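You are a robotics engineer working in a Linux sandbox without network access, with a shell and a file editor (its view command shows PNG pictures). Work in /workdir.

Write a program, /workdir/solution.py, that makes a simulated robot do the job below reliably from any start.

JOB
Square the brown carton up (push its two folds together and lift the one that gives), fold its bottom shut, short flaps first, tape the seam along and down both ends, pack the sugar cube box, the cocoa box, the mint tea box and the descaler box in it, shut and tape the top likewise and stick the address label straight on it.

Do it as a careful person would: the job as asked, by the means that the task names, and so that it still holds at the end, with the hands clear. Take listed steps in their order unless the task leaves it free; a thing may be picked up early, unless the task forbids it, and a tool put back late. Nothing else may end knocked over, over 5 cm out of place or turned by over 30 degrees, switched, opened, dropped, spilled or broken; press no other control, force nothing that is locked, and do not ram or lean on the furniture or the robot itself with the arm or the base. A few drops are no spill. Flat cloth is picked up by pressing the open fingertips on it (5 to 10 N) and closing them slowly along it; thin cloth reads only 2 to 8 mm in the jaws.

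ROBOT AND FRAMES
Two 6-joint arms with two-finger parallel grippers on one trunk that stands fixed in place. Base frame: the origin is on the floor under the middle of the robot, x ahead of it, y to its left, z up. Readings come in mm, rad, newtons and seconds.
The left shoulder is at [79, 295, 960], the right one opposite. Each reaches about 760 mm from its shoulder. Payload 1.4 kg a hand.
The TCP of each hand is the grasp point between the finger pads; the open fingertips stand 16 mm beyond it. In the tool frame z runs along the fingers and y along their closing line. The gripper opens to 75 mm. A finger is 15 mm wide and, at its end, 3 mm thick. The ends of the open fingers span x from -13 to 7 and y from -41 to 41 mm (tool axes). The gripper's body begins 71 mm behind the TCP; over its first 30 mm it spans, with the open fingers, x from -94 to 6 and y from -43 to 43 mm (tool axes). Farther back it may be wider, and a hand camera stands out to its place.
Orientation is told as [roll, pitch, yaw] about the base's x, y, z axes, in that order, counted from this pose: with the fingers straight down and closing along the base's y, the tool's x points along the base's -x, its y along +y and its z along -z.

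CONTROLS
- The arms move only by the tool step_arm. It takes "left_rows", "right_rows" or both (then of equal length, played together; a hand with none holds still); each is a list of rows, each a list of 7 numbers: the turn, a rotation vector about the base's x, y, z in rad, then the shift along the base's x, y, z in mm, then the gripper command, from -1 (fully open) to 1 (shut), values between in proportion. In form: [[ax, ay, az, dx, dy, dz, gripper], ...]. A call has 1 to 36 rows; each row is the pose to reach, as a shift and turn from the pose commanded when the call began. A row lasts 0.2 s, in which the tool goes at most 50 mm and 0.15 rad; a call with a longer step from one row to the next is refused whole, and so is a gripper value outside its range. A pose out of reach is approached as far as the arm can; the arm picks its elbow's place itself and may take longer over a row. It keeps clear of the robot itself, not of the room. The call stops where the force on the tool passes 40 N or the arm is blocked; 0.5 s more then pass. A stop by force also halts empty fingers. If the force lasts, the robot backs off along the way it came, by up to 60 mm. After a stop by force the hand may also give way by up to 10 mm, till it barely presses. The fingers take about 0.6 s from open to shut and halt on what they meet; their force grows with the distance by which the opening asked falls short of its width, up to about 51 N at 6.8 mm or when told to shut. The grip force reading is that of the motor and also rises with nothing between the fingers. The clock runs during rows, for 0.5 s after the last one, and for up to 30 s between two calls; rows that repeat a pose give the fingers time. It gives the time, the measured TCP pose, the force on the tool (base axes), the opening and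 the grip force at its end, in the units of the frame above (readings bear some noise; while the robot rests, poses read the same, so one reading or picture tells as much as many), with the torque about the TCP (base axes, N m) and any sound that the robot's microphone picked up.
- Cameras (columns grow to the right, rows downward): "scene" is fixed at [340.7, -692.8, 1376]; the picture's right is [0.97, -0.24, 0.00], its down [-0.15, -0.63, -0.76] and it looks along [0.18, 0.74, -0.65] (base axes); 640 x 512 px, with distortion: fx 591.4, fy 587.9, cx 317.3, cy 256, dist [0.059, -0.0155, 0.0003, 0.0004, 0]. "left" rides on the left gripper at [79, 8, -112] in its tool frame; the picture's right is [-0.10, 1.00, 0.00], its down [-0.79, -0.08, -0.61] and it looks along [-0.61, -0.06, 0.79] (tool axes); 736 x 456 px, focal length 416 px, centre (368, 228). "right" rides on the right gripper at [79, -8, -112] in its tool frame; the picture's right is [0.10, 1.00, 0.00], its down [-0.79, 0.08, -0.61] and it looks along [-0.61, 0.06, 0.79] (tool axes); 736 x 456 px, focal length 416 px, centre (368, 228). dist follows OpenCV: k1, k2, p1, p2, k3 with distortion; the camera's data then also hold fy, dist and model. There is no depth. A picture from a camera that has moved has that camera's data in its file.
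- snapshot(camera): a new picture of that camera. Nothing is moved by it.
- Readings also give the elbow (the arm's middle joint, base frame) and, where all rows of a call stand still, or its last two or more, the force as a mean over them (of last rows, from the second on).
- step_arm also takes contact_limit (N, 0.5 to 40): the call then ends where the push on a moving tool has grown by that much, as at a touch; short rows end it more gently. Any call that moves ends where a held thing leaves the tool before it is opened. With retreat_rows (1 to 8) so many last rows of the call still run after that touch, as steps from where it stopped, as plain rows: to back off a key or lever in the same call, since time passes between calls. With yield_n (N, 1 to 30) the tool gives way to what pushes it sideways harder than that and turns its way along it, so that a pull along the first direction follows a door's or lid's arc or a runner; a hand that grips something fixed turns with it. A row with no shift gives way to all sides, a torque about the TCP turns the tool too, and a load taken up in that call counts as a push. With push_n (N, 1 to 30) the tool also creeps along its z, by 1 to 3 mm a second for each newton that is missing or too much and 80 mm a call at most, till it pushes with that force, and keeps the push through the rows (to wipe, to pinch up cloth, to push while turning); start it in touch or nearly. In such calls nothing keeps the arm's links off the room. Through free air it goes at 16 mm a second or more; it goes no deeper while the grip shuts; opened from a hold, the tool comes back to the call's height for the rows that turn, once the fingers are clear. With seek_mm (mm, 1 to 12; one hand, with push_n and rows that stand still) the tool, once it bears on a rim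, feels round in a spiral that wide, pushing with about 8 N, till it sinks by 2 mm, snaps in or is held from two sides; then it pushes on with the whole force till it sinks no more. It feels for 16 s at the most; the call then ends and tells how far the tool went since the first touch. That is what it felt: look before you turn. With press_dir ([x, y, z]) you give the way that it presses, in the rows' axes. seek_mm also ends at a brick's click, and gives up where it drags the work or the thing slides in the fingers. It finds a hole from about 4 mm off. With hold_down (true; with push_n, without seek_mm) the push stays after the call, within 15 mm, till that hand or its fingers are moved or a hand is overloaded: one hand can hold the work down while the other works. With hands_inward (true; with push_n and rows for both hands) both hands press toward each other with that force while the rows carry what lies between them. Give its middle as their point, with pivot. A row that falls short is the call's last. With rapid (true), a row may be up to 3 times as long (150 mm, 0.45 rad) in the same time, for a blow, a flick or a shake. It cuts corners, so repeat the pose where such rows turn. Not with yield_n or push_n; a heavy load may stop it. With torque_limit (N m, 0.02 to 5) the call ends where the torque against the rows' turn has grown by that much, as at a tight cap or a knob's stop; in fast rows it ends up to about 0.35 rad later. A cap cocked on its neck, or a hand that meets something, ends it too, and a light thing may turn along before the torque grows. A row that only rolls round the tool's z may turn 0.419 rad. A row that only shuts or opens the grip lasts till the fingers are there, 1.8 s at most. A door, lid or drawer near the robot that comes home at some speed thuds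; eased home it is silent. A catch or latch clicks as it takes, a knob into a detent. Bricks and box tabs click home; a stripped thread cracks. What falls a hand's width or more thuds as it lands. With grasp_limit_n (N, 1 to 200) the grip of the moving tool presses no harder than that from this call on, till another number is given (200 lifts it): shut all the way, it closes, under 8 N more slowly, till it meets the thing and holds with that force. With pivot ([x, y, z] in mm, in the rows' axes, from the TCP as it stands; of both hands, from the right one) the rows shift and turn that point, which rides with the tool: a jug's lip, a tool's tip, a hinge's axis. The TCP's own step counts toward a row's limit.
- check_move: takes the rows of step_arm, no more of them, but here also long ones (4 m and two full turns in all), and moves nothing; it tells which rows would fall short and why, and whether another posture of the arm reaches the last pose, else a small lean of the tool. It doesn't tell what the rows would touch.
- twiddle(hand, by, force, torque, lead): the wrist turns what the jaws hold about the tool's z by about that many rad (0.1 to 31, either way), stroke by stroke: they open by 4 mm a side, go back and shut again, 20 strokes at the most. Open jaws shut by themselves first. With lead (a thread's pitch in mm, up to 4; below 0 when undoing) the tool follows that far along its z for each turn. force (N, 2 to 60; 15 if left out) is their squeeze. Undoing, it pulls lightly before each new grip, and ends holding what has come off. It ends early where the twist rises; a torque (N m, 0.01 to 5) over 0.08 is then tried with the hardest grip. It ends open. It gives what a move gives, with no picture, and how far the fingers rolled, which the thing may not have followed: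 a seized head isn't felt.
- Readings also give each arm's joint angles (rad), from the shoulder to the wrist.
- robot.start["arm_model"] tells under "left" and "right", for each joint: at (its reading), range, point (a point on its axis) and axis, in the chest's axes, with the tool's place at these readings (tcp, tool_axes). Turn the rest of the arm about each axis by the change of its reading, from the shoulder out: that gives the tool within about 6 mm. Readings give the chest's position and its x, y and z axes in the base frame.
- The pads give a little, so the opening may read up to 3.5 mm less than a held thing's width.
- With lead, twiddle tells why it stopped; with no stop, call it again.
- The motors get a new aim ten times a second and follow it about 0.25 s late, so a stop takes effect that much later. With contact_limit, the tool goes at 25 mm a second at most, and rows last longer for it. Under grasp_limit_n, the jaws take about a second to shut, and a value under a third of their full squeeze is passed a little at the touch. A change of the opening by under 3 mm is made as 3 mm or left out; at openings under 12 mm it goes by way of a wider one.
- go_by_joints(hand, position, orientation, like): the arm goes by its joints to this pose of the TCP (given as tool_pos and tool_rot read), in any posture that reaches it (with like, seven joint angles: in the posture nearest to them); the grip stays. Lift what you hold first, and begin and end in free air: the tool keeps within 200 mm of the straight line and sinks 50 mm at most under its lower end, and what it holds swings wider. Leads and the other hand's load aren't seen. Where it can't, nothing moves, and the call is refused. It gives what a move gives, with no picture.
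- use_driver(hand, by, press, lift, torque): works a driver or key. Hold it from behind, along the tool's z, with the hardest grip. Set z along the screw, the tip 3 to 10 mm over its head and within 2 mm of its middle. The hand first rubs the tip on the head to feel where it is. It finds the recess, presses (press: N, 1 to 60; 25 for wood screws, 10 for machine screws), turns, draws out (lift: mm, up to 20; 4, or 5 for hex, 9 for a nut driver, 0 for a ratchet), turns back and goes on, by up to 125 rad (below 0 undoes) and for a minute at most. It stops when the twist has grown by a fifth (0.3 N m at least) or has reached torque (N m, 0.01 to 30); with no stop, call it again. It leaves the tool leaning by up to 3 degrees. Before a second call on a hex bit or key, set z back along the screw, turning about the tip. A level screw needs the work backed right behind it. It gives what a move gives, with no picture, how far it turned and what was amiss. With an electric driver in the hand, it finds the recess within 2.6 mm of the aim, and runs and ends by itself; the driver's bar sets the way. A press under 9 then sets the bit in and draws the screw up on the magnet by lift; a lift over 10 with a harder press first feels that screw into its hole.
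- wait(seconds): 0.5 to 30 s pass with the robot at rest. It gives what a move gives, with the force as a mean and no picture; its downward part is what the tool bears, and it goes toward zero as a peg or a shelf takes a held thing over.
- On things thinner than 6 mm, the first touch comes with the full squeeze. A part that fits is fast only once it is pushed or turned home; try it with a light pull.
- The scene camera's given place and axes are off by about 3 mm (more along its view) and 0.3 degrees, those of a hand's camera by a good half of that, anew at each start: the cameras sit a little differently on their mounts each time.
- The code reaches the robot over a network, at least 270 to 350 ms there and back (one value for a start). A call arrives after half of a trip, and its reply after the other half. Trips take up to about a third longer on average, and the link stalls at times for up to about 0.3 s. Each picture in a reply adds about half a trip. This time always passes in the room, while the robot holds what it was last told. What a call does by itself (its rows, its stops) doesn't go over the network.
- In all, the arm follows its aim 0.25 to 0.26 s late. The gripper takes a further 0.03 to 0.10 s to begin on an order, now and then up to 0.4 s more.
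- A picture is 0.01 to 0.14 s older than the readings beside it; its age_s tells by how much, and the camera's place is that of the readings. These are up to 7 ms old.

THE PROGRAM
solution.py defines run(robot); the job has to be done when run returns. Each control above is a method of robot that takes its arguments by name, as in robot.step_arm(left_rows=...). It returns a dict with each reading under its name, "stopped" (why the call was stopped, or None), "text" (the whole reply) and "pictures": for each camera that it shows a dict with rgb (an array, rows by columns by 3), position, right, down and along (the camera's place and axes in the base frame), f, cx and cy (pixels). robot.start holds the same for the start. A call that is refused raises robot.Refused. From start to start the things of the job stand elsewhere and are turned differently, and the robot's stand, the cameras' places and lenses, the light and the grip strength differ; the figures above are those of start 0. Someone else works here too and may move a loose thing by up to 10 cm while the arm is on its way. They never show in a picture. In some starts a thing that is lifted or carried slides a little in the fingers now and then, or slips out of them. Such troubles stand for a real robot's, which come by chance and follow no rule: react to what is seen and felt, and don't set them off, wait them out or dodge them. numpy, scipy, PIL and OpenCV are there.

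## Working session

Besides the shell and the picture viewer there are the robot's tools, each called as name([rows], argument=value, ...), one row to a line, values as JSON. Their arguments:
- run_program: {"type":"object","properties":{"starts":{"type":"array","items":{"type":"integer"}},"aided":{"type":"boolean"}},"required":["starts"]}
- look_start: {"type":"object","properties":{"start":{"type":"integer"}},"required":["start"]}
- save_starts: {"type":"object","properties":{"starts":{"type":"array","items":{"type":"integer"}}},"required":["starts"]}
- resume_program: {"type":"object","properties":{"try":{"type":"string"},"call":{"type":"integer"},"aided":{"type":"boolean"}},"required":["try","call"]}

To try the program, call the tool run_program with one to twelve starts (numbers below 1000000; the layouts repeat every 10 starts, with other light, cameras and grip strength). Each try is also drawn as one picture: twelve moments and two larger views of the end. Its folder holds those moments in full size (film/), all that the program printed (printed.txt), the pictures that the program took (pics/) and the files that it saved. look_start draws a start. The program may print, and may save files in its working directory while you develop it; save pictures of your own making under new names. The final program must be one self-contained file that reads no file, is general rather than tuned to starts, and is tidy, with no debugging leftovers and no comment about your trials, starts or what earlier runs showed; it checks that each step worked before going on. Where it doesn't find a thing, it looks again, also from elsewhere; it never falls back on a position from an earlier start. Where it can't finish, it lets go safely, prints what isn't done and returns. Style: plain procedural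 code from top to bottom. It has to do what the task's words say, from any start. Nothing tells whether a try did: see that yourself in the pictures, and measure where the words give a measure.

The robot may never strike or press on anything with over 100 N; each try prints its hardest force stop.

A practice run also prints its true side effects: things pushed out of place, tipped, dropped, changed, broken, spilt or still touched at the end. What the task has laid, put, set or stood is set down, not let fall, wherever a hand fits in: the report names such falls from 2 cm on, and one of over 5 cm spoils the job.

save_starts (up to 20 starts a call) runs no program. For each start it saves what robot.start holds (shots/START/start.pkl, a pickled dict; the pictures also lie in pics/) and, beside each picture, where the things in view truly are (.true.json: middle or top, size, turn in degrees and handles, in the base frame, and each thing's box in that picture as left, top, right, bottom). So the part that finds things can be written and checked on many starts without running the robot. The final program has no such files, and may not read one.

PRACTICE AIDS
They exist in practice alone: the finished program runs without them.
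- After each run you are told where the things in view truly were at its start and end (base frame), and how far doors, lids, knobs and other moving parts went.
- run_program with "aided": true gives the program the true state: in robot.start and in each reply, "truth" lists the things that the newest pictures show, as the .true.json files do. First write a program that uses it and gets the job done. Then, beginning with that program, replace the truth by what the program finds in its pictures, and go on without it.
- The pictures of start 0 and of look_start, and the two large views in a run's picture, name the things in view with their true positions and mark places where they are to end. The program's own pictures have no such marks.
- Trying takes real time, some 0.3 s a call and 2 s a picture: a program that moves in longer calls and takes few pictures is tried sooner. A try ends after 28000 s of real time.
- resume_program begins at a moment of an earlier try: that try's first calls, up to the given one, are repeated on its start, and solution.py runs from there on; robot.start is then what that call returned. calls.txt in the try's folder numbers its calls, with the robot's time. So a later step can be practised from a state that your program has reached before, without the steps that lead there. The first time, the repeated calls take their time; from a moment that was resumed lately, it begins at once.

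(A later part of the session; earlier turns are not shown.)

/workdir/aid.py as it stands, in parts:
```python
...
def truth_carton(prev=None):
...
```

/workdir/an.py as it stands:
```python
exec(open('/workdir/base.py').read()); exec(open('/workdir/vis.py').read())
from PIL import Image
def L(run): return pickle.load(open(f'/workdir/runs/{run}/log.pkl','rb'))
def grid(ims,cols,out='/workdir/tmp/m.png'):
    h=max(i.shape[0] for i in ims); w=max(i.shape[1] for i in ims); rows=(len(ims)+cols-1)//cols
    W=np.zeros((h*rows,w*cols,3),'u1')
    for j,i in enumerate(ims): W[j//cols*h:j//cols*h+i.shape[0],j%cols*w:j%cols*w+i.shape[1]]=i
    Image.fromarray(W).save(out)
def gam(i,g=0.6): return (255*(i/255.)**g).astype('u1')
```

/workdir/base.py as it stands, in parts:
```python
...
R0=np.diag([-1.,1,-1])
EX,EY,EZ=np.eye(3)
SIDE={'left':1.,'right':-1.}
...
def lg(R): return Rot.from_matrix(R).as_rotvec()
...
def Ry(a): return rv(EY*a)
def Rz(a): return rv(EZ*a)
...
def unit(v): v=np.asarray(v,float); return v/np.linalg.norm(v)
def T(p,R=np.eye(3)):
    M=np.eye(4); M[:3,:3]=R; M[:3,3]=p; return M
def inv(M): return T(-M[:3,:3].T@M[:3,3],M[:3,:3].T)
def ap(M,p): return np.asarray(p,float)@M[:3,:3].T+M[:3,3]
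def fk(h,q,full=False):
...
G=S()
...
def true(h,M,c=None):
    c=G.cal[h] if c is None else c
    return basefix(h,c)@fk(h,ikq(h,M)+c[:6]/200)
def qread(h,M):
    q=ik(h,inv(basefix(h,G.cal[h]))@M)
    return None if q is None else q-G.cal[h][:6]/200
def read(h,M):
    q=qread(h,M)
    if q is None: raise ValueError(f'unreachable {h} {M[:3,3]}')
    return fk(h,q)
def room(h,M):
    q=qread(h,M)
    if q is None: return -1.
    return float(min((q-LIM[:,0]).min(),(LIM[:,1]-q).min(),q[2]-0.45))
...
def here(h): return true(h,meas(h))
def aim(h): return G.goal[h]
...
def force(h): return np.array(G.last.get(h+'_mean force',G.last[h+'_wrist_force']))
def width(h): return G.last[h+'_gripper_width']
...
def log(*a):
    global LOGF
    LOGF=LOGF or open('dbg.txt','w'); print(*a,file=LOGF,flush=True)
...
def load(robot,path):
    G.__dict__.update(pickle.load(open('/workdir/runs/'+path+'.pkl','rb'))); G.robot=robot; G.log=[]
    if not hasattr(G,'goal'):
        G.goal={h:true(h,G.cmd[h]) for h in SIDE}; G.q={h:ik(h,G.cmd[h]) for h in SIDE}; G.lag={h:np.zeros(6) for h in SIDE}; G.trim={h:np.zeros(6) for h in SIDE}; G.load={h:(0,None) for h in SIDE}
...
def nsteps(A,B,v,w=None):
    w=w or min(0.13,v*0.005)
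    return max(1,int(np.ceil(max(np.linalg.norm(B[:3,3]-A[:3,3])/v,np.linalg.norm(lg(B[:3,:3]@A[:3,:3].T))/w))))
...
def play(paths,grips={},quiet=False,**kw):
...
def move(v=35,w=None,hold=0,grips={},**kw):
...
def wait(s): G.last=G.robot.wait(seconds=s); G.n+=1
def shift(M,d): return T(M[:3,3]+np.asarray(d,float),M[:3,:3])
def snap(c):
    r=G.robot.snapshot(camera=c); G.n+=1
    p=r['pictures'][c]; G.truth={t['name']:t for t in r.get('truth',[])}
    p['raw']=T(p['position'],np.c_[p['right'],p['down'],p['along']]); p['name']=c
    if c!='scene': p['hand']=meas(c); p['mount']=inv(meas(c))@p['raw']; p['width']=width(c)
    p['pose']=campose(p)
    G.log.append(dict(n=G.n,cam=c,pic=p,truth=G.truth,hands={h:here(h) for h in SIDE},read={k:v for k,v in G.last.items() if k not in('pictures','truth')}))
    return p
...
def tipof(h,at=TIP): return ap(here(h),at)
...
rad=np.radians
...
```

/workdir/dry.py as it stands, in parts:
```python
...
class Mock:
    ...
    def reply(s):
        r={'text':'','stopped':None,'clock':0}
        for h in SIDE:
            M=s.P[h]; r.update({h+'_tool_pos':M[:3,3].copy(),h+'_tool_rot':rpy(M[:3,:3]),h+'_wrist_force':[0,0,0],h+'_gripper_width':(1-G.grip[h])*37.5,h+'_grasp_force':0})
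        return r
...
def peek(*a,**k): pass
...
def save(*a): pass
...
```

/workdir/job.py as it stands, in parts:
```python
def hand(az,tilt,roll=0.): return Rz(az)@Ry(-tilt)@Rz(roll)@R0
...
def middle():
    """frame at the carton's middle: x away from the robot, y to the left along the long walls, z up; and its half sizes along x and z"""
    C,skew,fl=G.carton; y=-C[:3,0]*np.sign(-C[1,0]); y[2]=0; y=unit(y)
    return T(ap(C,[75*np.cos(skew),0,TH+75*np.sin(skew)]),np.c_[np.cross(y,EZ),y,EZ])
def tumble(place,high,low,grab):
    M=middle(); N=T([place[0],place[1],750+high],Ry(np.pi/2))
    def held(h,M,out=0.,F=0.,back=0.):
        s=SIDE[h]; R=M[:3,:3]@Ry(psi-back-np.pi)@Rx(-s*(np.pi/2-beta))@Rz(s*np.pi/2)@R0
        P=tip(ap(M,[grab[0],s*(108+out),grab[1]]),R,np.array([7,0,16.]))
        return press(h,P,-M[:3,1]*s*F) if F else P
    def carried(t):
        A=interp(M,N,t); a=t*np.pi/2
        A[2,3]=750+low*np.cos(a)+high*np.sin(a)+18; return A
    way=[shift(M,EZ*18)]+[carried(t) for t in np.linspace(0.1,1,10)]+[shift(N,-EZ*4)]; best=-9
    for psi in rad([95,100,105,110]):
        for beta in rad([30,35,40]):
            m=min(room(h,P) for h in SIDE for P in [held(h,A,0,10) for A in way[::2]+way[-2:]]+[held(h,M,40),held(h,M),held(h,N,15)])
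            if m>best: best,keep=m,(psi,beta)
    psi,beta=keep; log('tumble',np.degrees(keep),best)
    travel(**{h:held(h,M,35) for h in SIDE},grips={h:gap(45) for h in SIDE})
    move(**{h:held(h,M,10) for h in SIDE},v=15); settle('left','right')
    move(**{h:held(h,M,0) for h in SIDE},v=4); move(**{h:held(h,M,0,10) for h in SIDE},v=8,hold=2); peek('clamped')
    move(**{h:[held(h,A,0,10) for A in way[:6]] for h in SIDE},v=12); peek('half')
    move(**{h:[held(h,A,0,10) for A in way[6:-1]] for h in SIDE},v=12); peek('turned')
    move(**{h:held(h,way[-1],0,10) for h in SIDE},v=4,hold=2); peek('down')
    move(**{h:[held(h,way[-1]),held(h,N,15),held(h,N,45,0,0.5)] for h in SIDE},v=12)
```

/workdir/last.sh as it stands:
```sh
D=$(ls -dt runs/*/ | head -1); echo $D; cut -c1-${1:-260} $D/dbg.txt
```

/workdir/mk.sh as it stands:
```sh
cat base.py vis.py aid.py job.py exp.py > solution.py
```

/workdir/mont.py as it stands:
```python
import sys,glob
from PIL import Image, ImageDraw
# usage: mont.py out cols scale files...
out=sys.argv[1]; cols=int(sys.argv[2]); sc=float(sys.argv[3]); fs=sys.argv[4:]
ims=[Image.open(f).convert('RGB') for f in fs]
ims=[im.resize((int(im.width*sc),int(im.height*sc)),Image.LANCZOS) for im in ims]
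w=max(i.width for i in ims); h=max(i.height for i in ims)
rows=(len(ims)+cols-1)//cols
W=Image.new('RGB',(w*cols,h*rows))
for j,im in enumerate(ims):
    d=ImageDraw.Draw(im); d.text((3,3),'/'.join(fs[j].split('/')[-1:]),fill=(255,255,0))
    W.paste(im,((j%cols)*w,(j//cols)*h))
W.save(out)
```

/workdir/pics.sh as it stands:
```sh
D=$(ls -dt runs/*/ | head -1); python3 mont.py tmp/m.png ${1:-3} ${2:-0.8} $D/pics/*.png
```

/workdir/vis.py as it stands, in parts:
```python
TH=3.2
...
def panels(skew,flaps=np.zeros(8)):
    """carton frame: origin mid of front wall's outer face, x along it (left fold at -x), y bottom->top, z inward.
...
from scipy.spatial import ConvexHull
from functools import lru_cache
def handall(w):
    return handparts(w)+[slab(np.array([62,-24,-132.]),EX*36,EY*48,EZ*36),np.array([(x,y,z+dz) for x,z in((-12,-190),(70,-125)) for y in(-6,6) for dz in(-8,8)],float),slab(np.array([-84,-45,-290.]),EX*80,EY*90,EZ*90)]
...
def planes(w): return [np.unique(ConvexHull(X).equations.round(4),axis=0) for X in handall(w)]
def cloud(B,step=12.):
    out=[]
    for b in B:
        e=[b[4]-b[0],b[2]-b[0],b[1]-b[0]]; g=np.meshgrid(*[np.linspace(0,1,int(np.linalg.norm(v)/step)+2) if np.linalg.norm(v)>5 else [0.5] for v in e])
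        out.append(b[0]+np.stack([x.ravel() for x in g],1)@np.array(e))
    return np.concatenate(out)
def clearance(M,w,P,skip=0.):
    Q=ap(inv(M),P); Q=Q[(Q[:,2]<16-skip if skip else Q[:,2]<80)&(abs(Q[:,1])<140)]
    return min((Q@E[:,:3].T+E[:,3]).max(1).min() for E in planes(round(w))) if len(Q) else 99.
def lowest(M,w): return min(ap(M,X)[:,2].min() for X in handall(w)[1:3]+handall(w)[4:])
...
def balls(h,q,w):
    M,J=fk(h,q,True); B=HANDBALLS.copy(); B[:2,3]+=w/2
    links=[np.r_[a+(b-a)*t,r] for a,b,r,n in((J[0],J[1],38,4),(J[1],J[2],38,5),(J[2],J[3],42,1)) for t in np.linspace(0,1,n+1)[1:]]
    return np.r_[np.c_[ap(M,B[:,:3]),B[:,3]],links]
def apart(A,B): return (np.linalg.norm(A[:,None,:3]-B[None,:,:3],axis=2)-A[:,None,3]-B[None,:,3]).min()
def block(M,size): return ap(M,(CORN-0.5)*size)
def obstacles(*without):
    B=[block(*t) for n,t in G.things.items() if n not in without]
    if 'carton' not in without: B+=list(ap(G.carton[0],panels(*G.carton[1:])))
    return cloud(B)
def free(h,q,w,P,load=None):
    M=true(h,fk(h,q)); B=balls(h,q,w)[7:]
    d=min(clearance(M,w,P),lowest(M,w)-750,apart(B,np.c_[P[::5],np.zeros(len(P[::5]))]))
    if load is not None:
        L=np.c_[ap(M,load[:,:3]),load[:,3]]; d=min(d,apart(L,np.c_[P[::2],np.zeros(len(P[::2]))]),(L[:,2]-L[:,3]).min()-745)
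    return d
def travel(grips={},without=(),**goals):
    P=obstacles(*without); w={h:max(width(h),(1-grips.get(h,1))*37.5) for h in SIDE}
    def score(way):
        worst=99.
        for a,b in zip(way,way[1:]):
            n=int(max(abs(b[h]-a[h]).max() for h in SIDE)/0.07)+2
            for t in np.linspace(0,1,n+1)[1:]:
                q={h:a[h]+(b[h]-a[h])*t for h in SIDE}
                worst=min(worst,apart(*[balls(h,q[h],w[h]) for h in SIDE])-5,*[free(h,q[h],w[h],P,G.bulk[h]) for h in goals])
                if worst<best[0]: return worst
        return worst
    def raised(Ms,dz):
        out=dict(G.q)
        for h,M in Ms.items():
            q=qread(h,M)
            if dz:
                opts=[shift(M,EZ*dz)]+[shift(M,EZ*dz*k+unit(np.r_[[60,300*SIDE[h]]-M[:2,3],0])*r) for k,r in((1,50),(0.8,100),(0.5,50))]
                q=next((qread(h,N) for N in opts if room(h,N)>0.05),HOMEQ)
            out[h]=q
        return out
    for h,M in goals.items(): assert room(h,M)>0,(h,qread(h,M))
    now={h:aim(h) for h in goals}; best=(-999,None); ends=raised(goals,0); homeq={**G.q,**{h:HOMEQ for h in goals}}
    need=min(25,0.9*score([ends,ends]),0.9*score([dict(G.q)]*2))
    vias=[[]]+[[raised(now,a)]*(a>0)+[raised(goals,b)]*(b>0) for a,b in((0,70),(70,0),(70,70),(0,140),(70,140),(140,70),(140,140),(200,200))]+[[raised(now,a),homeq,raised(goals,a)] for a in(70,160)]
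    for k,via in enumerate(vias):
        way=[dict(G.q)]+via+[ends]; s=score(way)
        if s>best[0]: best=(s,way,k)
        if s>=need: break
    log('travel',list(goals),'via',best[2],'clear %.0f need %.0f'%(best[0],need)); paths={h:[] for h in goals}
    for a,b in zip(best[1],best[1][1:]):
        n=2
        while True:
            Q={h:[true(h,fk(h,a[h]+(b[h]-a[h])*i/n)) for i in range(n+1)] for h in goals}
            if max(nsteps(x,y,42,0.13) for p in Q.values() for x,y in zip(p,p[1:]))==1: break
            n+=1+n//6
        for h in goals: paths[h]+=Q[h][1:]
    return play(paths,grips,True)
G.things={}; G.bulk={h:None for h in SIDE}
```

View /workdir/tmp/m.png

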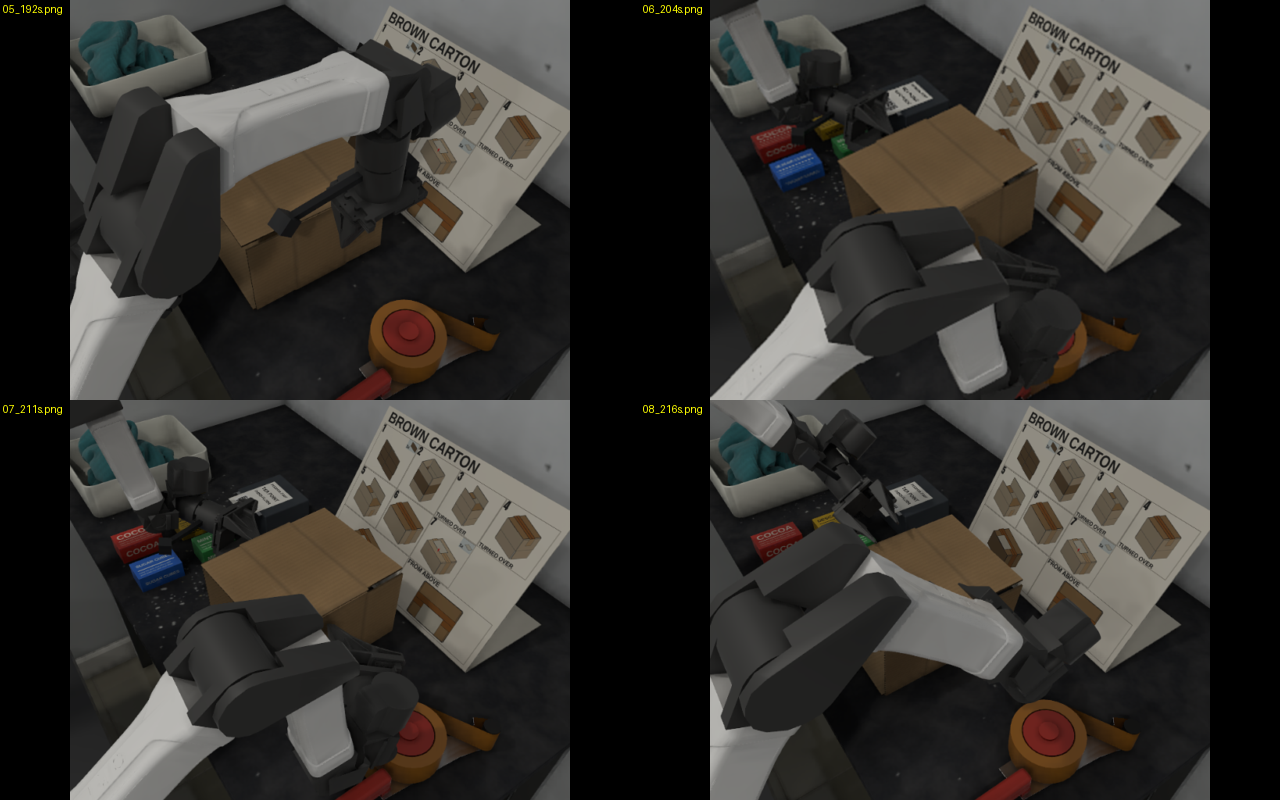

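```bash
cd /workdir; cat > t.py <<'E'
exec(open('an.py').read()); exec(open('job.py').read())
G.__dict__.update(pickle.load(open('runs/032_start2/st_bent.pkl','rb')))
M=middle()
P=cloud(ap(G.carton[0],panels(*G.carton[1:])),6)
def held(h,M,gam,tau,d,zg):
    s=SIDE[h]
    F=M@T([-47,s*106.6,0],Rz(-s*gam))
    return F@T([-76.3+d,0,zg],Ry(-(np.pi/2-tau))@R0)
for tau in rad([10,20,30,40]):
  for d,zg in ((15,10),(15,25),(25,10),(25,0)):
    a=[held(h,M,0,tau,d,zg) for h in SIDE]
    print(round(np.degrees(tau)),d,zg,'start',[round(room(h,x),2) for h,x in zip(SIDE,a)],round(lowest(a[0],25)),round(clearance(a[0],25,P)),'wrist',ap(a[0],[-44,0,-166]),end=' | ')
    for x in (420,450):
      for gam in rad([30,45]):
        N=T([x,-35,750+127+12],Ry(np.pi/2))
        print(x,round(np.degrees(gam)),min(round(room(h,held(h,N,gam,tau,d,zg)),2) for h in SIDE),end='; ')
    print()
E
python3 t.py
```

```text
10 15 10 start [0.15, 0.08] 759 10 wrist [230.8  81.5 910.8] | 420 30 -0.3; 420 45 -0.22; 450 30 -1.0; 450 45 -1.0; 
10 15 25 start [0.23, 0.17] 774 1 wrist [230.8  81.5 925.8] | 420 30 -1.0; 420 45 -0.35; 450 30 -1.0; 450 45 -1.0; 
10 25 10 start [0.16, 0.1] 759 4 wrist [240.8  81.2 910.8] | 420 30 -0.24; 420 45 -0.17; 450 30 -1.0; 450 45 -1.0; 
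10 25 0 start [0.11, 0.04] 749 9 wrist [240.8  81.2 900.8] | 420 30 -0.17; 420 45 -0.12; 450 30 -1.0; 450 45 -0.33; 
20 15 10 start [0.46, 0.33] 779 0 wrist [245.7  81.1 936.8] | 420 30 -1.0; 420 45 -1.0; 450 30 -1.0; 450 45 -1.0; 
20 15 25 start [0.47, 0.34] 794 -5 wrist [245.7  81.1 951.8] | 420 30 -1.0; 420 45 -1.0; 450 30 -1.0; 450 45 -1.0; 
20 25 10 start [0.49, 0.36] 779 -5 wrist [255.7  80.8 936.8] | 420 30 -1.0; 420 45 -1.0; 450 30 -1.0; 450 45 -1.0; 
20 25 0 start [0.49, 0.36] 769 -3 wrist [255.7  80.8 926.8] | 420 30 -1.0; 420 45 -1.0; 450 30 -1.0; 450 45 -1.0; 
30 15 10 start [0.57, 0.44] 802 -7 wrist [264.9  80.6 959.7] | 420 30 -1.0; 420 45 -1.0; 450 30 -1.0; 450 45 -1.0; 
30 15 25 start [0.59, 0.46] 817 -7 wrist [264.9  80.6 974.7] | 420 30 -1.0; 420 45 -1.0; 450 30 -1.0; 450 45 -1.0; 
30 25 10 start [0.6, 0.47] 802 -9 wrist [274.9  80.3 959.7] | 420 30 -1.0; 420 45 -1.0; 450 30 -1.0; 450 45 -1.0; 
30 25 0 start [0.59, 0.46] 792 -9 wrist [274.9  80.3 949.7] | 420 30 -1.0; 420 45 -1.0; 450 30 -1.0; 450 45 -1.0; 
40 15 10 start [0.71, 0.58] 825 -9 wrist [287.8  80.  979. ] | 420 30 -1.0; 420 45 -1.0; 450 30 -1.0; 450 45 -1.0; 
40 15 25 start [0.73, 0.61] 840 -7 wrist [287.8  80.  994. ] | 420 30 -1.0; 420 45 -1.0; 450 30 -1.0; 450 45 -1.0; 
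40 25 10 start [0.73, 0.62] 825 -10 wrist [297.8  79.7 979. ] | 420 30 -1.0; 420 45 -1.0; 450 30 -1.0; 450 45 -1.0; 
40 25 0 start [0.72, 0.6] 815 -10 wrist [297.8  79.7 969. ] | 420 30 -1.0; 420 45 -1.0; 450 30 -1.0; 450 45 -1.0; 
```

```bash
cd /workdir; python3 - <<'E'
s=open('vis.py').read()
a=s.index('def obstacles('); b=s.index('def travel(')
s=s[:a]+'''def obstacles(*without):
    groups=[cloud([block(*t)]) for n,t in G.things.items() if n not in without]
    if 'carton' not in without: groups.append(cloud(ap(G.carton[0],panels(*G.carton[1:]))))
    return np.concatenate(groups),np.cumsum([0]+[len(g) for g in groups[:-1]])
def free(h,q,w,obs,load=None):
    P,starts=obs; M=true(h,fk(h,q)); B=balls(h,q,w)[7:]; low=lowest(M,w)-750
    if load is not None:
        L=np.c_[ap(M,load[:,:3]),load[:,3]]; B=np.r_[B,L]; low=min(low,(L[:,2]-L[:,3]).min()-745)
    d=(cdist(P,B[:,:3])-B[:,3]).min(1); Q=ap(inv(M),P); near=np.flatnonzero((Q[:,2]<70)&(Q[:,2]>-340)&(abs(Q[:,1])<110)&(abs(Q[:,0])<150))
    for E in planes(round(w)): d[near]=np.minimum(d[near],(Q[near]@E[:,:3].T+E[:,3]).max(1))
    return np.r_[np.minimum.reduceat(d,starts),low]
'''+s[b:]
s=s.replace('from functools import lru_cache','from functools import lru_cache\nfrom scipy.spatial.distance import cdist')
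a=s.index('    def score(way):'); b=s.index('    def raised(')
s=s[:a]+'''    def spare(q): return np.concatenate([[apart(*[balls(h,q[h],w[h]) for h in SIDE])]]+[free(h,q[h],w[h],P,G.bulk[h]) for h in goals])
    def score(way):
        worst=99.
        for a,b in zip(way,way[1:]):
            n=int(max(abs(b[h]-a[h]).max() for h in SIDE)/0.05)+2
            for t in np.linspace(0,1,n+1)[1:]:
                worst=min(worst,(spare({h:a[h]+(b[h]-a[h])*t for h in SIDE})-need).min())
                if worst<best[0]: return worst
        return worst
'''+s[b:]
s=s.replace("need=min(25,0.9*score([ends,ends]),0.9*score([dict(G.q)]*2))","need=np.minimum(25,np.minimum(spare(ends),spare(G.q))-3)")
s=s.replace("if s>=need: break","if s>=0: break").replace("'clear %.0f need %.0f'%(best[0],need)","'spare %.0f least %.0f'%(best[0],need.min())")
open('vis.py','w').write(s)
s=open('job.py').read()
s=s.replace("def tumble(place,high,low,grab):","def tumble(place,high,low,grab,F):")
a=s.index("    move(**{h:held(h,M,0) for h in SIDE},v=4)")
s=s[:a]+'''    move(**{h:held(h,M,0) for h in SIDE},v=4); move(**{h:held(h,M,0,F) for h in SIDE},v=8,hold=2); peek('clamped')
    for k in range(0,len(way)-1,2):
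        move(**{h:[held(h,A,0,F) for A in way[k:min(k+2,len(way)-1)]] for h in SIDE},v=12); peek(k)
    move(**{h:held(h,way[-1],0,F) for h in SIDE},v=4,hold=2); peek('down')
    move(**{h:[held(h,way[-1]),held(h,N,15),held(h,N,45,0,0.5)] for h in SIDE},v=12)
'''
open('job.py','w').write(s)
E
cat > exp.py <<'E'
def run(robot):
    load(robot,'032_start2/st_bent'); peek()
    tumble((435,-35),127,78,(0,30),6); peek('rest'); save('stand')
E
sh mk.sh; time python3 dry.py; cat tmp/dry/dbg.txt | head -3
```

```text
dry ok, calls 104 worst (0.19728362143933298, 'right', 91, array([0.2, 0.6, 1.1, 1.3, 1.5, 0.1]))
tumble [105.  30.] 0.21708904203611223
travel ['left', 'right'] via 10 spare -10 least -8
#92 t=0 L [515.9 117.2 988.1] e=[ 21.5 -11.  129. ] r=[19.7 -2.1  5.2] F=[0 0 0] w=0.0/0; R [ 504.4 -161.4  995.5] e=[ 18.6  31.  136.3] r=[-18.7  -2.1  -3.8] F=[0 0 0] w=0.0/0; ['']
real	0m2.949s
user	0m3.034s
sys	0m0.047s
```

```bash
cd /workdir; python3 - <<'E'
s=open('vis.py').read()
a=s.index('def travel('); b=s.index('G.things={}')
s=s[:a]+'''def route(h,goal,w,obs,other):
    """joint angles to pass through, by a lazy search over lifted and backed-off postures"""
    def spare(q): return np.r_[free(h,q,w,obs,G.bulk[h]),apart(balls(h,q,w),other)]
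    ends=[G.q[h],qread(h,goal)]; given=[spare(q) for q in ends]; nodes=list(ends); rng=np.random.default_rng(0)
    for M in (aim(h),goal):
        inward=unit(np.r_[[60,300*SIDE[h]]-M[:2,3],0])
        for back,up,near in ((40,0,0),(90,0,0),(0,50,0),(0,110,0),(0,180,0),(50,60,0),(80,130,0),(0,80,60),(0,160,80)):
            N=shift(M,-M[:3,2]*back+EZ*up+inward*near)
            if room(h,N)>0.05: nodes.append(qread(h,N))
    while len(nodes)<60:
        N=T(rng.uniform([250,-80,930],[520,420,1130])*[1,SIDE[h],1],hand(rng.uniform(-1.2,0.4)*SIDE[h],rng.uniform(0,1.2),rng.uniform(-1.2,1.2)))
        if room(h,N)>0.1: nodes.append(qread(h,N))
    nodes=np.array(nodes); dist=abs(nodes[:,None]-nodes[None]).max(2)+0.05
    def lack(i,j):
        worst=0.
        for t in np.linspace(0,1,int(dist[i,j]/0.04)+2)[1:]:
            q=nodes[i]+(nodes[j]-nodes[i])*t
            need=np.minimum(28,np.min([s+50*abs(q-e).max() for s,e in zip(given,ends)],0))-3
            worst=max(worst,(need-spare(q)).max())
            if worst>25: break
        return worst
    known={}; cost=dist.copy()
    while True:
        before=dijkstra(cost,indices=1,return_predecessors=True)[1]; way=[0]
        while way[-1]!=1: way.append(before[way[-1]])
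        new=[e for e in zip(way,way[1:]) if e not in known]
        if not new: return nodes[way],max(known[e] for e in zip(way,way[1:]))
        i,j=new[0]; known[i,j]=known[j,i]=lack(i,j); cost[i,j]=cost[j,i]=dist[i,j]+known[i,j]
def travel(grips={},without=(),**goals):
    obs=obstacles(*without)
    for h,M in goals.items():
        assert room(h,M)>0,(h,qread(h,M))
        o='left' if h=='right' else 'right'; w=max(width(h),(1-grips.get(h,1))*37.5)
        way,lack=route(h,M,w,obs,balls(o,G.q[o],width(o))); path=[]; log('travel',h,len(way)-2,'lack %.0f'%lack)
        for a,b in zip(way,way[1:]):
            n=2
            while True:
                Q=[true(h,fk(h,a+(b-a)*i/n)) for i in range(n+1)]
                if max(nsteps(x,y,42,0.13) for x,y in zip(Q,Q[1:]))==1: break
                n+=1+n//6
            path+=Q[1:]+Q[-1:]
        play({h:path},grips,True)
'''+s[b:]
s=s.replace('from functools import lru_cache','from functools import lru_cache\nfrom scipy.sparse.csgraph import dijkstra')
open('vis.py','w').write(s)
E
sed -i "s/'text':''/'text':'clock'/" dry.py; sh mk.sh; time python3 dry.py; grep travel tmp/dry/dbg.txt
```

```text
dry ok, calls 105 worst (0.21006850678748146, 'right', 104, array([-0.1,  1. ,  1.3,  1.3,  0.6,  1.3]))
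travel left 4 lack 0
travel right 1 lack 0
real	0m8.027s
user	0m7.952s
sys	0m0.069s
```

resume_program(try="032_start2", call=91, aided=true)

```text
start 2: the program ran to its end; ended at 245 s after 26 calls; force stops 0; side effects: parcel back is still touched; picture: runs/034_start2/film.png
truly, at the start (base frame, mm): brown carton middle [455.0, 44.0, 752.0], turned -90.0 degrees; sugar cube box middle [360.0, 244.0, 768.0], turned 0.0 degrees; brown carton inside top [410.0, 44.0, 828.0], turned -90.0 degrees; cocoa box middle [360.0, 344.0, 770.0], turned 0.0 degrees; mint tea box middle [485.0, 244.0, 770.0], turned 0.0 degrees; descaler box middle [485.0, 344.0, 765.0], turned 0.0 degrees; address label middle [614.0, 269.0, 825.0], turned -90.0 degrees; brown carton front bottom flap middle [366.0, 44.0, 752.0], turned to 0.0 degrees (shut 90.0, open 0.0); brown carton left bottom flap middle [370.0, 74.0, 758.0], turned to 0.0 degrees (shut 90.0, open 0.0); brown carton back bottom flap middle [366.0, -106.0, 761.0], turned to 0.0 degrees (shut 90.0, open 0.0); brown carton right bottom flap middle [370.0, -136.0, 754.0], turned to -0.0 degrees (shut 90.0, open 0.0); brown carton left wall middle [455.0, 74.0, 758.0], turned to 2.0 degrees (shut 90.0, open 0.0); brown carton back wall middle [455.0, -106.0, 761.0], turned to 178.0 degrees (shut 90.0, open 0.0); brown carton right wall middle [455.0, -136.0, 754.0], turned to 2.0 degrees (shut 90.0, open 0.0); brown carton left top flap middle [540.0, 74.0, 758.0], turned to 0.0 degrees (shut 90.0, open 0.0); brown carton front top flap middle [544.0, 44.0, 752.0], turned to 0.0 degrees (shut 90.0, open 0.0)
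truly, at the end (base frame, mm): brown carton middle [424.0, -16.0, 752.0], turned -87.0 degrees; sugar cube box middle [360.0, 244.0, 768.0], turned 0.0 degrees; cocoa box middle [360.0, 344.0, 770.0], turned 0.0 degrees; mint tea box middle [485.0, 244.0, 770.0], turned 0.0 degrees; descaler box middle [485.0, 344.0, 765.0], turned 0.0 degrees; address label middle [614.0, 269.0, 825.0], turned -90.0 degrees; brown carton right wall middle [433.0, -166.0, 814.0], turned to 54.8 degrees (shut 90.0, open 0.0); brown carton left top flap middle [506.0, 51.0, 816.0], turned to 0.2 degrees (shut 90.0, open 0.0); brown carton left wall middle [421.0, 47.0, 816.0], turned to 54.8 degrees (shut 90.0, open 0.0); brown carton right top flap middle [517.0, -161.0, 814.0], turned to -0.0 degrees (shut 90.0, open 0.0); brown carton back wall middle [429.0, -103.0, 878.0], turned to 125.2 degrees (shut 90.0, open 0.0); brown carton back top flap middle [518.0, -98.0, 877.0], turned to 1.6 degrees (shut 90.0, open 0.0); brown carton right bottom flap middle [348.0, -171.0, 814.0], turned to -0.0 degrees (shut 90.0, open 0.0); brown carton back bottom flap middle [340.0, -108.0, 878.0], turned to 0.2 degrees (shut 90.0, open 0.0); brown carton left bottom flap middle [336.0, 42.0, 816.0], turned to -0.0 degrees (shut 90.0, open 0.0); red tape gun middle [479.0, -331.0, 779.0], turned 0.0 degrees
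truly, parts that move: brown carton front bottom flap turns from 90 (shut) to 0 (open) degrees: 0 at the start, 0 to 0.8 on the way, 0.8 at the end; brown carton left bottom flap turns from 90 (shut) to 0 (open) degrees: 0 at the start, 0 to 0 on the way, -0 at the end; brown carton back bottom flap turns from 90 (shut) to 0 (open) degrees: 0 at the start, 0 to 0.2 on the way, 0.2 at the end; brown carton right bottom flap turns from 90 (shut) to 0 (open) degrees: -0 at the start, -0 to -0 on the way, -0 at the end; brown carton left wall turns from 90 (shut) to 0 (open) degrees: 2 at the start, 2 to 54.8 on the way, 54.8 at the end; brown carton back wall turns from 90 (shut) to 0 (open) degrees: 178 at the start, 87.6 to 178 on the way, 125.2 at the end; brown carton right wall turns from 90 (shut) to 0 (open) degrees: 2 at the start, 2 to 92.4 on the way, 54.8 at the end; brown carton left top flap turns from 90 (shut) to 0 (open) degrees: 0 at the start, 0 to 0.2 on the way, 0.2 at the end
SAVED stand call 117
```

```bash
cd /workdir; sh last.sh 200; sh pics.sh 4 0.6
```

```text
runs/034_start2/
   TRUE  mid [491.9 -32.3 828.5] u [  -2.6 -100.     0.1] w [100.   -2.6  -0.1] skew 92 flaps [-0. -0.  0. -0.  0. -0.  0.  0.] 9 0.6
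tumble [105.  30.] 0.21708904203611223
travel left 4 lack 0
travel right 1 lack 0
#96 t=217.3 L [495.5 105.2 859.8] e=[2.  2.1 0.8] r=[0.3 0.4 0.7] F=[-1.9  1.4  2.5] w=45.3/0.1; R [ 484.9 -166.6  859.5] e=[-1.7  0.9  0.5] r=[-0.1  0.2 -0.2] F=[ 0.9 -0.4  2.3] w=44.7/0.1; 
   settled 2 ('left', array([1.4, 0.2, 0.2])) ('right', array([-0.9,  0.6, -1. ]))
#99 t=221.2 L [493.4  94.  858.2] e=[ 0.1  0.9 -0.8] r=[-0.3 -0.1 -0.1] F=[-2.2  1.5  1.9] w=45.3/0.0; R [ 488.7 -159.   859.6] e=[ 1.8 -1.5  0.5] r=[-0.1 -0.5 -0.5] F=[ 2.4 -2.5 -1.3] w=44.7/0.1; 
#100 t=223.0 L [492.2  91.9 858.3] e=[11.  14.  -2.4] r=[-0.2 -0.2  3.3] F=[-1.6  6.3  0.3] w=45.6/0.4; R [ 486.4 -157.5  859.3] e=[ 10.1 -15.9  -0.7] r=[-0.3 -0.4 -3.6] F=[ 1.4 -6.5  0.8] w=44.7/0.0;
   TRUE clamped mid [491.4 -35.8 828.5] u [ -3.2 -99.9  -0.1] w [99.9 -3.2 -0. ] skew 90 flaps [ 0. -0.  0. -0.  0. -0.  0.  0.] 10 0.6
#102 t=225.3 L [488.5  92.  886.1] e=[  8.1  14.4 -11.4] r=[0.5 1.  3.2] F=[ 0.9  4.1 -6.3] w=45.6/0.5; R [ 484.7 -157.   893.4] e=[  8.6 -15.   -3.9] r=[-0.8 -0.5 -3. ] F=[ 3.  -5.3 -3.9] w=44.7/0.3;
   TRUE 0 mid [482.4 -35.3 858.7] u [ -2.2 -99.9   3. ] w [ 98.5  -2.6 -16.8] skew 89 flaps [ 0. -0.  0. -0.  0. -0.  0.  0.] 10 0.8
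#104 t=227.8 L [487.9  88.9 918.8] e=[ 9.3 11.7 -7.8] r=[0.8 0.2 2.8] F=[ 5.   3.8 -3.6] w=45.3/0.0; R [ 483.4 -156.4  925.1] e=[  7.8 -13.7  -1.9] r=[-1.1 -0.7 -2.5] F=[ 2.9 -2.6 -2.5] w=44.7/0.1; 
   TRUE 2 mid [432.5 -39.1 828.7] u [  -2.4 -100.     0.2] w [100.   -2.4  -0.1] skew 91 flaps [ 0. -0.  0. -0.  1. -0.  0.  0.] 9 0.5
#106 t=230.3 L [479.   79.1 934.1] e=[ 3.   2.2 -6.1] r=[0.  0.5 0.5] F=[-1.2 -0.2 -2.6] w=45.3/0.0; R [ 476.9 -148.6  940.3] e=[ 2.5 -5.1 -0.4] r=[-0.6 -0.6 -1. ] F=[-1.9  0.4 -0.7] w=44.7/0.1; 
   TRUE 4 mid [431.3 -40.1 828.5] u [  -2.7 -100.     0.3] w [100.   -2.7   0.1] skew 90 flaps [ 1. -0.  0. -0.  1. -0.  0.  0.] 9 0.7
#108 t=232.8 L [474.3  78.9 935.5] e=[ 2.6  2.1 -1.7] r=[ 0.  -0.2  0.7] F=[-4.5 -0.6  0.3] w=45.3/0.0; R [ 473.7 -148.8  939.5] e=[ 2.2 -4.4  2. ] r=[-0.2 -1.2 -0.5] F=[-2.4  0.1  0.7] w=44.7/0.1; 
   TRUE 6 mid [431.3 -40.1 828.5] u [  -2.7 -100.     0.3] w [100.   -2.7   0.1] skew 90 flaps [ 1. -0.  0. -0.  1. -0.  0.  0.] 9 0.7
#110 t=235.3 L [468.5  78.6 915.6] e=[ 3.4  1.7 -2.3] r=[ 0.  -0.   0.5] F=[-4.3 -0.7  0.5] w=45.3/0.1; R [ 468.2 -149.1  920.2] e=[ 2.1 -3.7  2.8] r=[-0.1 -0.8 -0.3] F=[-5.1  1.7  0.2] w=44.7/0.0; 
   TRUE 8 mid [431.2 -40.3 828.6] u [  -2.6 -100.     0.1] w [100.   -2.6  -0.2] skew 90 flaps [ 1. -0.  0. -0.  1. -0.  0.  0.] 9 0.7
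#112 t=237.2 L [468.2  77.  916.3] e=[ 7.5 -0.  13.7] r=[-2.9 -1.8  0.6] F=[-7.1 -1.8  3.1] w=45.3/0.0; R [ 469.5 -148.2  921.3] e=[ 7.2 -2.2 19.7] r=[ 2.6 -3.1 -1.1] F=[-4.8  1.8  5.2] w=44.7/0.0; 
   TRUE 10 mid [431.3 -41.5 828.4] u [  -2.8 -100.     0. ] w [100.   -2.8  -0.2] skew 89 flaps [ 1. -0.  0. -0.  1. -0.  2.  0.] 9 0.9
#114 t=240.1 L [472.9  76.6 912.5] e=[12.1 -0.4 31.8] r=[-6.2 -3.9  0.7] F=[0.7 1.8 8.1] w=45.3/0.1; R [ 474.4 -148.6  917.8] e=[12.2 -2.6 38.2] r=[ 5.4 -4.6 -2.3] F=[ 0.1 -1.5  9.6] w=44.4/0.0; 
   TRUE down mid [434.2 -41.6 830.7] u [  -2.7 -100.     0.2] w [99.9 -2.7 -4.1] skew 89 flaps [ 1. -0.  0. -0.  2. -0.  3.  0.] 10 0.7
#116 t=244.0 L [464.7 136.3 870.5] e=[ 0.2  1.  -8.4] r=[0.3 0.8 0.5] F=[ 5.   1.8 -2.1] w=45.3/0.1; R [ 468.6 -206.4  897.2] e=[ 4.1 -1.  18.3] r=[ 3.5 -1.  -0.8] F=[ 3.1 -1.3  2.1] w=44.7/0.0; 
   TRUE rest mid [426.7 -59.6 815.1] u [  5.5 -99.8  -0.1] w [99.8  5.5  0. ] skew 55 flaps [ 1. -0.  0. -0.  2. -0.  2.  0.] 10 0.6
```

View /workdir/tmp/m.png

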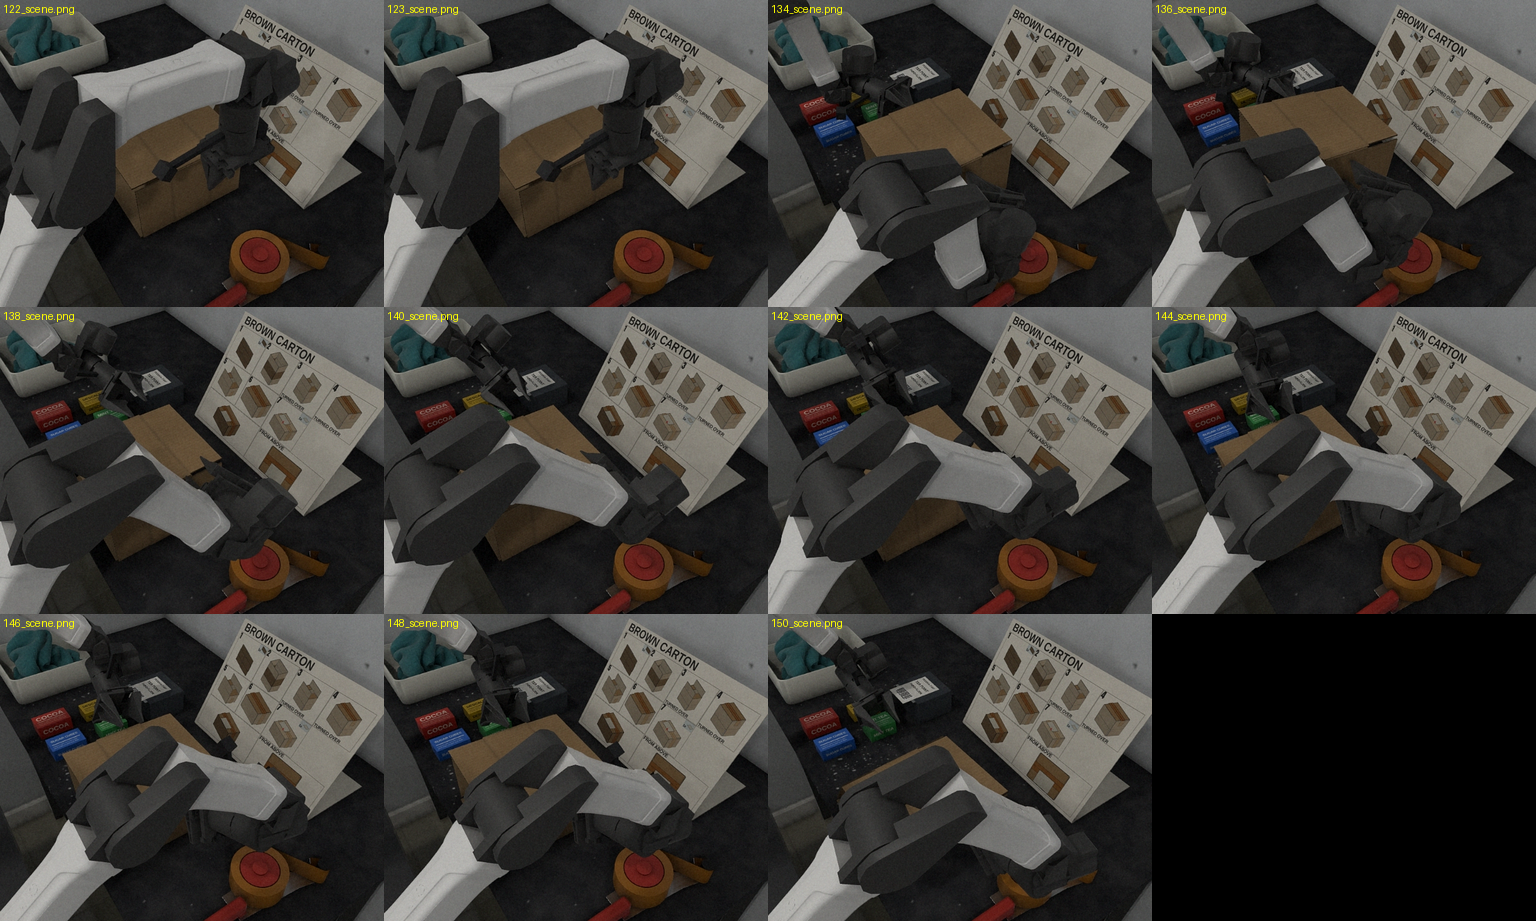

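```bash
cd /workdir; python3 - <<'E'
s=open('job.py').read()
a=s.index("    for k in range(0,len(way)-1,2):")
s=s[:a]+'''    def tr(tag,A):
        snap('scene'); C,sk,fl=truth_carton()[0]; G.carton=(C,sk,fl); mid=ap(C,[75*np.cos(sk),0,TH+75*np.sin(sk)])
        log(tag,'mid',mid,'pitch %.1f roll %.1f skew %.0f'%(np.degrees(np.arcsin(-C[2,1])),np.degrees(np.arcsin(C[2,0])),np.degrees(sk)),[ap(inv(C),tipof(h,np.array([7,y,16.]))) for h in SIDE for y in(-24,24)],force('left'),force('right'))
    tr('start',M)
    for dz in (15,30,45):
        move(**{h:held(h,shift(M,EZ*dz),0,F) for h in SIDE},v=6,quiet=True); tr(dz,M)
    wait(5); tr('w',M)
    for t in np.arange(0.05,0.6,0.05):
        move(**{h:held(h,shift(carried(t),EZ*20),0,F) for h in SIDE},v=6,quiet=True); tr(round(t*90),M)
'''
open('job.py','w').write(s)
E
sed -i 's/(0,30),6)/(0,30),9)/' exp.py; sh mk.sh
```

```text
(no output)
```

resume_program(try="032_start2", call=91, aided=true)

```text
start 2: the program ran to its end; ended at 258 s after 42 calls; force stops 0; side effects: none; picture: runs/035_start2/film.png
truly, at the start (base frame, mm): brown carton middle [455.0, 44.0, 752.0], turned -90.0 degrees; sugar cube box middle [360.0, 244.0, 768.0], turned 0.0 degrees; brown carton inside top [410.0, 44.0, 828.0], turned -90.0 degrees; cocoa box middle [360.0, 344.0, 770.0], turned 0.0 degrees; mint tea box middle [485.0, 244.0, 770.0], turned 0.0 degrees; descaler box middle [485.0, 344.0, 765.0], turned 0.0 degrees; address label middle [614.0, 269.0, 825.0], turned -90.0 degrees; brown carton front bottom flap middle [366.0, 44.0, 752.0], turned to 0.0 degrees (shut 90.0, open 0.0); brown carton left bottom flap middle [370.0, 74.0, 758.0], turned to 0.0 degrees (shut 90.0, open 0.0); brown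 carton back bottom flap middle [366.0, -106.0, 761.0], turned to 0.0 degrees (shut 90.0, open 0.0); brown carton right bottom flap middle [370.0, -136.0, 754.0], turned to -0.0 degrees (shut 90.0, open 0.0); brown carton left wall middle [455.0, 74.0, 758.0], turned to 2.0 degrees (shut 90.0, open 0.0); brown carton back wall middle [455.0, -106.0, 761.0], turned to 178.0 degrees (shut 90.0, open 0.0); brown carton right wall middle [455.0, -136.0, 754.0], turned to 2.0 degrees (shut 90.0, open 0.0); brown carton left top flap middle [540.0, 74.0, 758.0], turned to 0.0 degrees (shut 90.0, open 0.0); brown carton front top flap middle [544.0, 44.0, 752.0], turned to 0.0 degrees (shut 90.0, open 0.0)
truly, at the end (base frame, mm): brown carton middle [457.0, 4.0, 752.0], turned -90.0 degrees; cocoa box middle [360.0, 344.0, 770.0], turned 0.0 degrees; mint tea box middle [485.0, 244.0, 770.0], turned 0.0 degrees; descaler box middle [485.0, 344.0, 765.0], turned 0.0 degrees; address label middle [614.0, 269.0, 825.0], turned -90.0 degrees; brown carton back wall middle [457.0, -23.0, 903.0], turned to 100.2 degrees (shut 90.0, open 0.0); brown carton back top flap middle [546.0, -23.0, 903.0], turned to 0.1 degrees (shut 90.0, open 0.0); brown carton right wall middle [457.0, -116.0, 827.0], turned to 79.8 degrees (shut 90.0, open 0.0); brown carton back bottom flap middle [368.0, -23.0, 903.0], turned to 0.1 degrees (shut 90.0, open 0.0); brown carton right top flap middle [542.0, -116.0, 827.0], turned to -0.0 degrees (shut 90.0, open 0.0); brown carton right bottom flap middle [372.0, -117.0, 827.0], turned to -0.0 degrees (shut 90.0, open 0.0); brown carton front top flap middle [546.0, 4.0, 752.0], turned to 1.1 degrees (shut 90.0, open 0.0); brown carton front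 bottom flap middle [368.0, 3.0, 752.0], turned to -0.0 degrees (shut 90.0, open 0.0); red tape gun middle [479.0, -331.0, 779.0], turned 0.0 degrees; label feeder middle [640.0, 269.0, 787.0], turned -90.0 degrees; carton leaflet middle [790.0, -61.0, 883.0], turned -90.0 degrees
truly, parts that move: brown carton front bottom flap turns from 90 (shut) to 0 (open) degrees: 0 at the start, 0 to 0 on the way, -0 at the end; brown carton left bottom flap turns from 90 (shut) to 0 (open) degrees: 0 at the start, 0 to 0 on the way, -0 at the end; brown carton back bottom flap turns from 90 (shut) to 0 (open) degrees: 0 at the start, 0 to 0.1 on the way, 0.1 at the end; brown carton right bottom flap turns from 90 (shut) to 0 (open) degrees: -0 at the start, -0 to -0 on the way, -0 at the end; brown carton left wall turns from 90 (shut) to 0 (open) degrees: 2 at the start, 2 to 2 on the way, 2 at the end; brown carton back wall turns from 90 (shut) to 0 (open) degrees: 178 at the start, 87.6 to 178 on the way, 100.2 at the end; brown carton right wall turns from 90 (shut) to 0 (open) degrees: 2 at the start, 2 to 92.4 on the way, 79.8 at the end; brown carton left top flap turns from 90 (shut) to 0 (open) degrees: 0 at the start, 0 to 0 on the way, 0 at the end
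SAVED stand call 133
```

```bash
cd /workdir; sh last.sh 290 | sed 's/array//g' | tail -18
```

```text
   TRUE clamped mid [491.  -35.9 828.5] u [ -3.6 -99.9  -0.1] w [99.9 -3.6 -0. ] skew 90 flaps [ 0. -0.  0. -0.  0. -0.  0.  0.] 10 0.7
start mid [490.9 -35.9 828.5] pitch 0.1 roll -0.1 skew 90 [([-109.6,    3.4,  132.1]), ([-109.2,   -8.6,   85.6]), ([103.5,  -5.2,  86. ]), ([103.4,   6.7, 132.5])] [-2.   9.6  2. ] [ 1.8 -8.9 -0.3]
15 mid [487.7 -35.6 837.2] pitch 1.0 roll 1.9 skew 88 [([-105.8,    4.3,  133. ]), ([-107.1,   -8.2,   86.7]), ([105.8,  -4.9,  86.7]), ([107.3,   6.9, 133.2])] [ 2.4  7.8 -5.6] [ 0.9 -8.5 -5.5]
30 mid [488.  -35.4 852. ] pitch 1.2 roll 2.1 skew 88 [([-105. ,    5. ,  132.9]), ([-106.6,   -7.5,   86.6]), ([106.4,  -5.4,  86.2]), ([108.1,   6.2, 132.8])] [ 3.6  6.7 -5.7] [ 3.  -8.3 -2.8]
45 mid [488.1 -35.2 866.6] pitch 1.2 roll 2.3 skew 88 [([-104.3,    5.1,  132.9]), ([-106.1,   -7.4,   86.6]), ([106.5,  -4.9,  86.8]), ([108.4,   6.6, 133.3])] [ 3.   7.8 -4.7] [ 3.  -8.4 -4.4]
w mid [487.9 -35.  866.9] pitch 1.3 roll 2.2 skew 88 [([-104.4,    5.1,  132.4]), ([-106. ,   -7.5,   86.1]), ([106.5,  -5. ,  86.6]), ([108.2,   6.5, 133.2])] [ 2.7  7.8 -3.9] [ 2.1 -8.3 -2.8]
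4 mid [485.  -35.1 869.9] pitch 5.5 roll 2.3 skew 88 [([-104.8,    5.4,  132.2]), ([-106.5,   -7.2,   85.9]), ([106.4,  -4.6,  86.7]), ([107.8,   6.5, 133.3])] [-0.5  8.1 -2.8] [-0.3 -7.8 -2. ]
9 mid [482.6 -35.3 879.3] pitch 9.9 roll 2.2 skew 88 [([-105.6,    5.3,  132.8]), ([-107.2,   -7.3,   86.5]), ([105.7,  -4.4,  87. ]), ([106.8,   6.7, 133.7])] [-0.6  7.  -4. ] [ 2.3 -7.3 -3.3]
14 mid [478.6 -35.  887.4] pitch 14.5 roll 2.6 skew 88 [([-104.9,    5.6,  132.7]), ([-106.5,   -7.1,   86.4]), ([106.4,  -4.3,  87. ]), ([107.7,   6.8, 133.7])] [ 0.4  7.6 -5.4] [-0.6 -5.5 -4.2]
18 mid [475.8 -35.1 895.8] pitch 18.8 roll 2.7 skew 88 [([-105.2,    6. ,  132.2]), ([-106.8,   -6.6,   85.9]), ([106.4,  -4. ,  87.3]), ([107.7,   7. , 134. ])] [ 0.   7.2 -4.2] [-1.1 -4.9 -3.7]
22 mid [465.5 -30.  867.6] pitch -0.2 roll 22.3 skew 63 [([-18.1,  38.3, 179.4]), ([-36. ,   8.7, 146.1]), ([147.7,  -6.9,  82.6]), ([164.3,  21.6, 117.5])] [ 0.1  1.4 -6.6] [ 1.2 -1.9 -2.3]
27 mid [456.9  -9.7 827.4] pitch 0.0 roll -0.0 skew 80 [([-51.1,  34.6, 209.1]), ([-53.1,   2.6, 173.3]), ([126.4,   1.5, 177.5]), ([125.6,  33.5, 213.3])] [-0.4  0.2 -2.9] [ 2.2 -0.2 -2. ]
32 mid [456.9  -9.7 827.4] pitch 0.0 roll -0.0 skew 80 [([-51. ,  35.5, 213.5]), ([-53.1,   0.7, 180.6]), ([126.1,  -0.8, 183.5]), ([125.2,  34. , 216.5])] [ 4.7 -0.8 -2.7] [-0.9  0.1 -2. ]
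36 mid [456.9  -9.7 827.4] pitch 0.0 roll -0.0 skew 80 [([-49.9,  35.5, 215.8]), ([-52.2,  -1.7, 185.5]), ([126.1,  -2.2, 191. ]), ([124.9,  35.1, 221.3])] [ 3.8  0.1 -3.5] [-5.3  1.4 -1. ]
40 mid [456.9  -9.7 827.4] pitch 0.0 roll -0.0 skew 80 [([-49.9,  36.2, 219. ]), ([-52.3,  -3.4, 191.9]), ([126.6,  -4. , 196.3]), ([125.5,  35.3, 223.9])] [-1.3  0.3 -2.9] [-7.6  1.8  0.1]
45 mid [456.9  -9.7 827.4] pitch 0.0 roll -0.0 skew 80 [([-49.9,  37. , 220.4]), ([-52.3,  -4.5, 196.4]), ([125.8,  -5.8, 200.6]), ([124.7,  35.4, 225.2])] [-6.3 -0.2 -0.4] [-4.7  0.7  0.4]
50 mid [456.9  -9.7 827.4] pitch 0.0 roll -0.0 skew 80 [([-49.8,  37.2, 221.2]), ([-52.2,  -5.9, 200.3]), ([126.1,  -7.4, 203. ]), ([125. ,  35.8, 223.9])] [-4.8  0.1  0.2] [-3.3  0.4  1.4]
   TRUE rest mid [456.9  -9.7 827.4] u [   0.2 -100.    -0.1] w [100.    0.2  -0.1] skew 80 flaps [-0. -0.  0. -0.  1. -0.  0.  0.] 9 0.6
```

```bash
cd /workdir; python3 - <<'E'
s=open('job.py').read()
s=s.replace("for dz in (15,30,45):","for dz in (45,75,105):").replace("    wait(5); tr('w',M)\n","").replace("for t in np.arange(0.05,0.6,0.05):","for t in np.arange(0.1,0.35,0.025):").replace("shift(carried(t),EZ*20)","shift(carried(t),EZ*40)")
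s=s.replace("force('left'),force('right'))\n    tr(","force('left'),force('right'),*[np.degrees(lg(here(h)[:3,:3]@aim(h)[:3,:3].T)) for h in SIDE])\n    tr(")
open('job.py','w').write(s)
E
sh mk.sh
```

```text
(no output)
```

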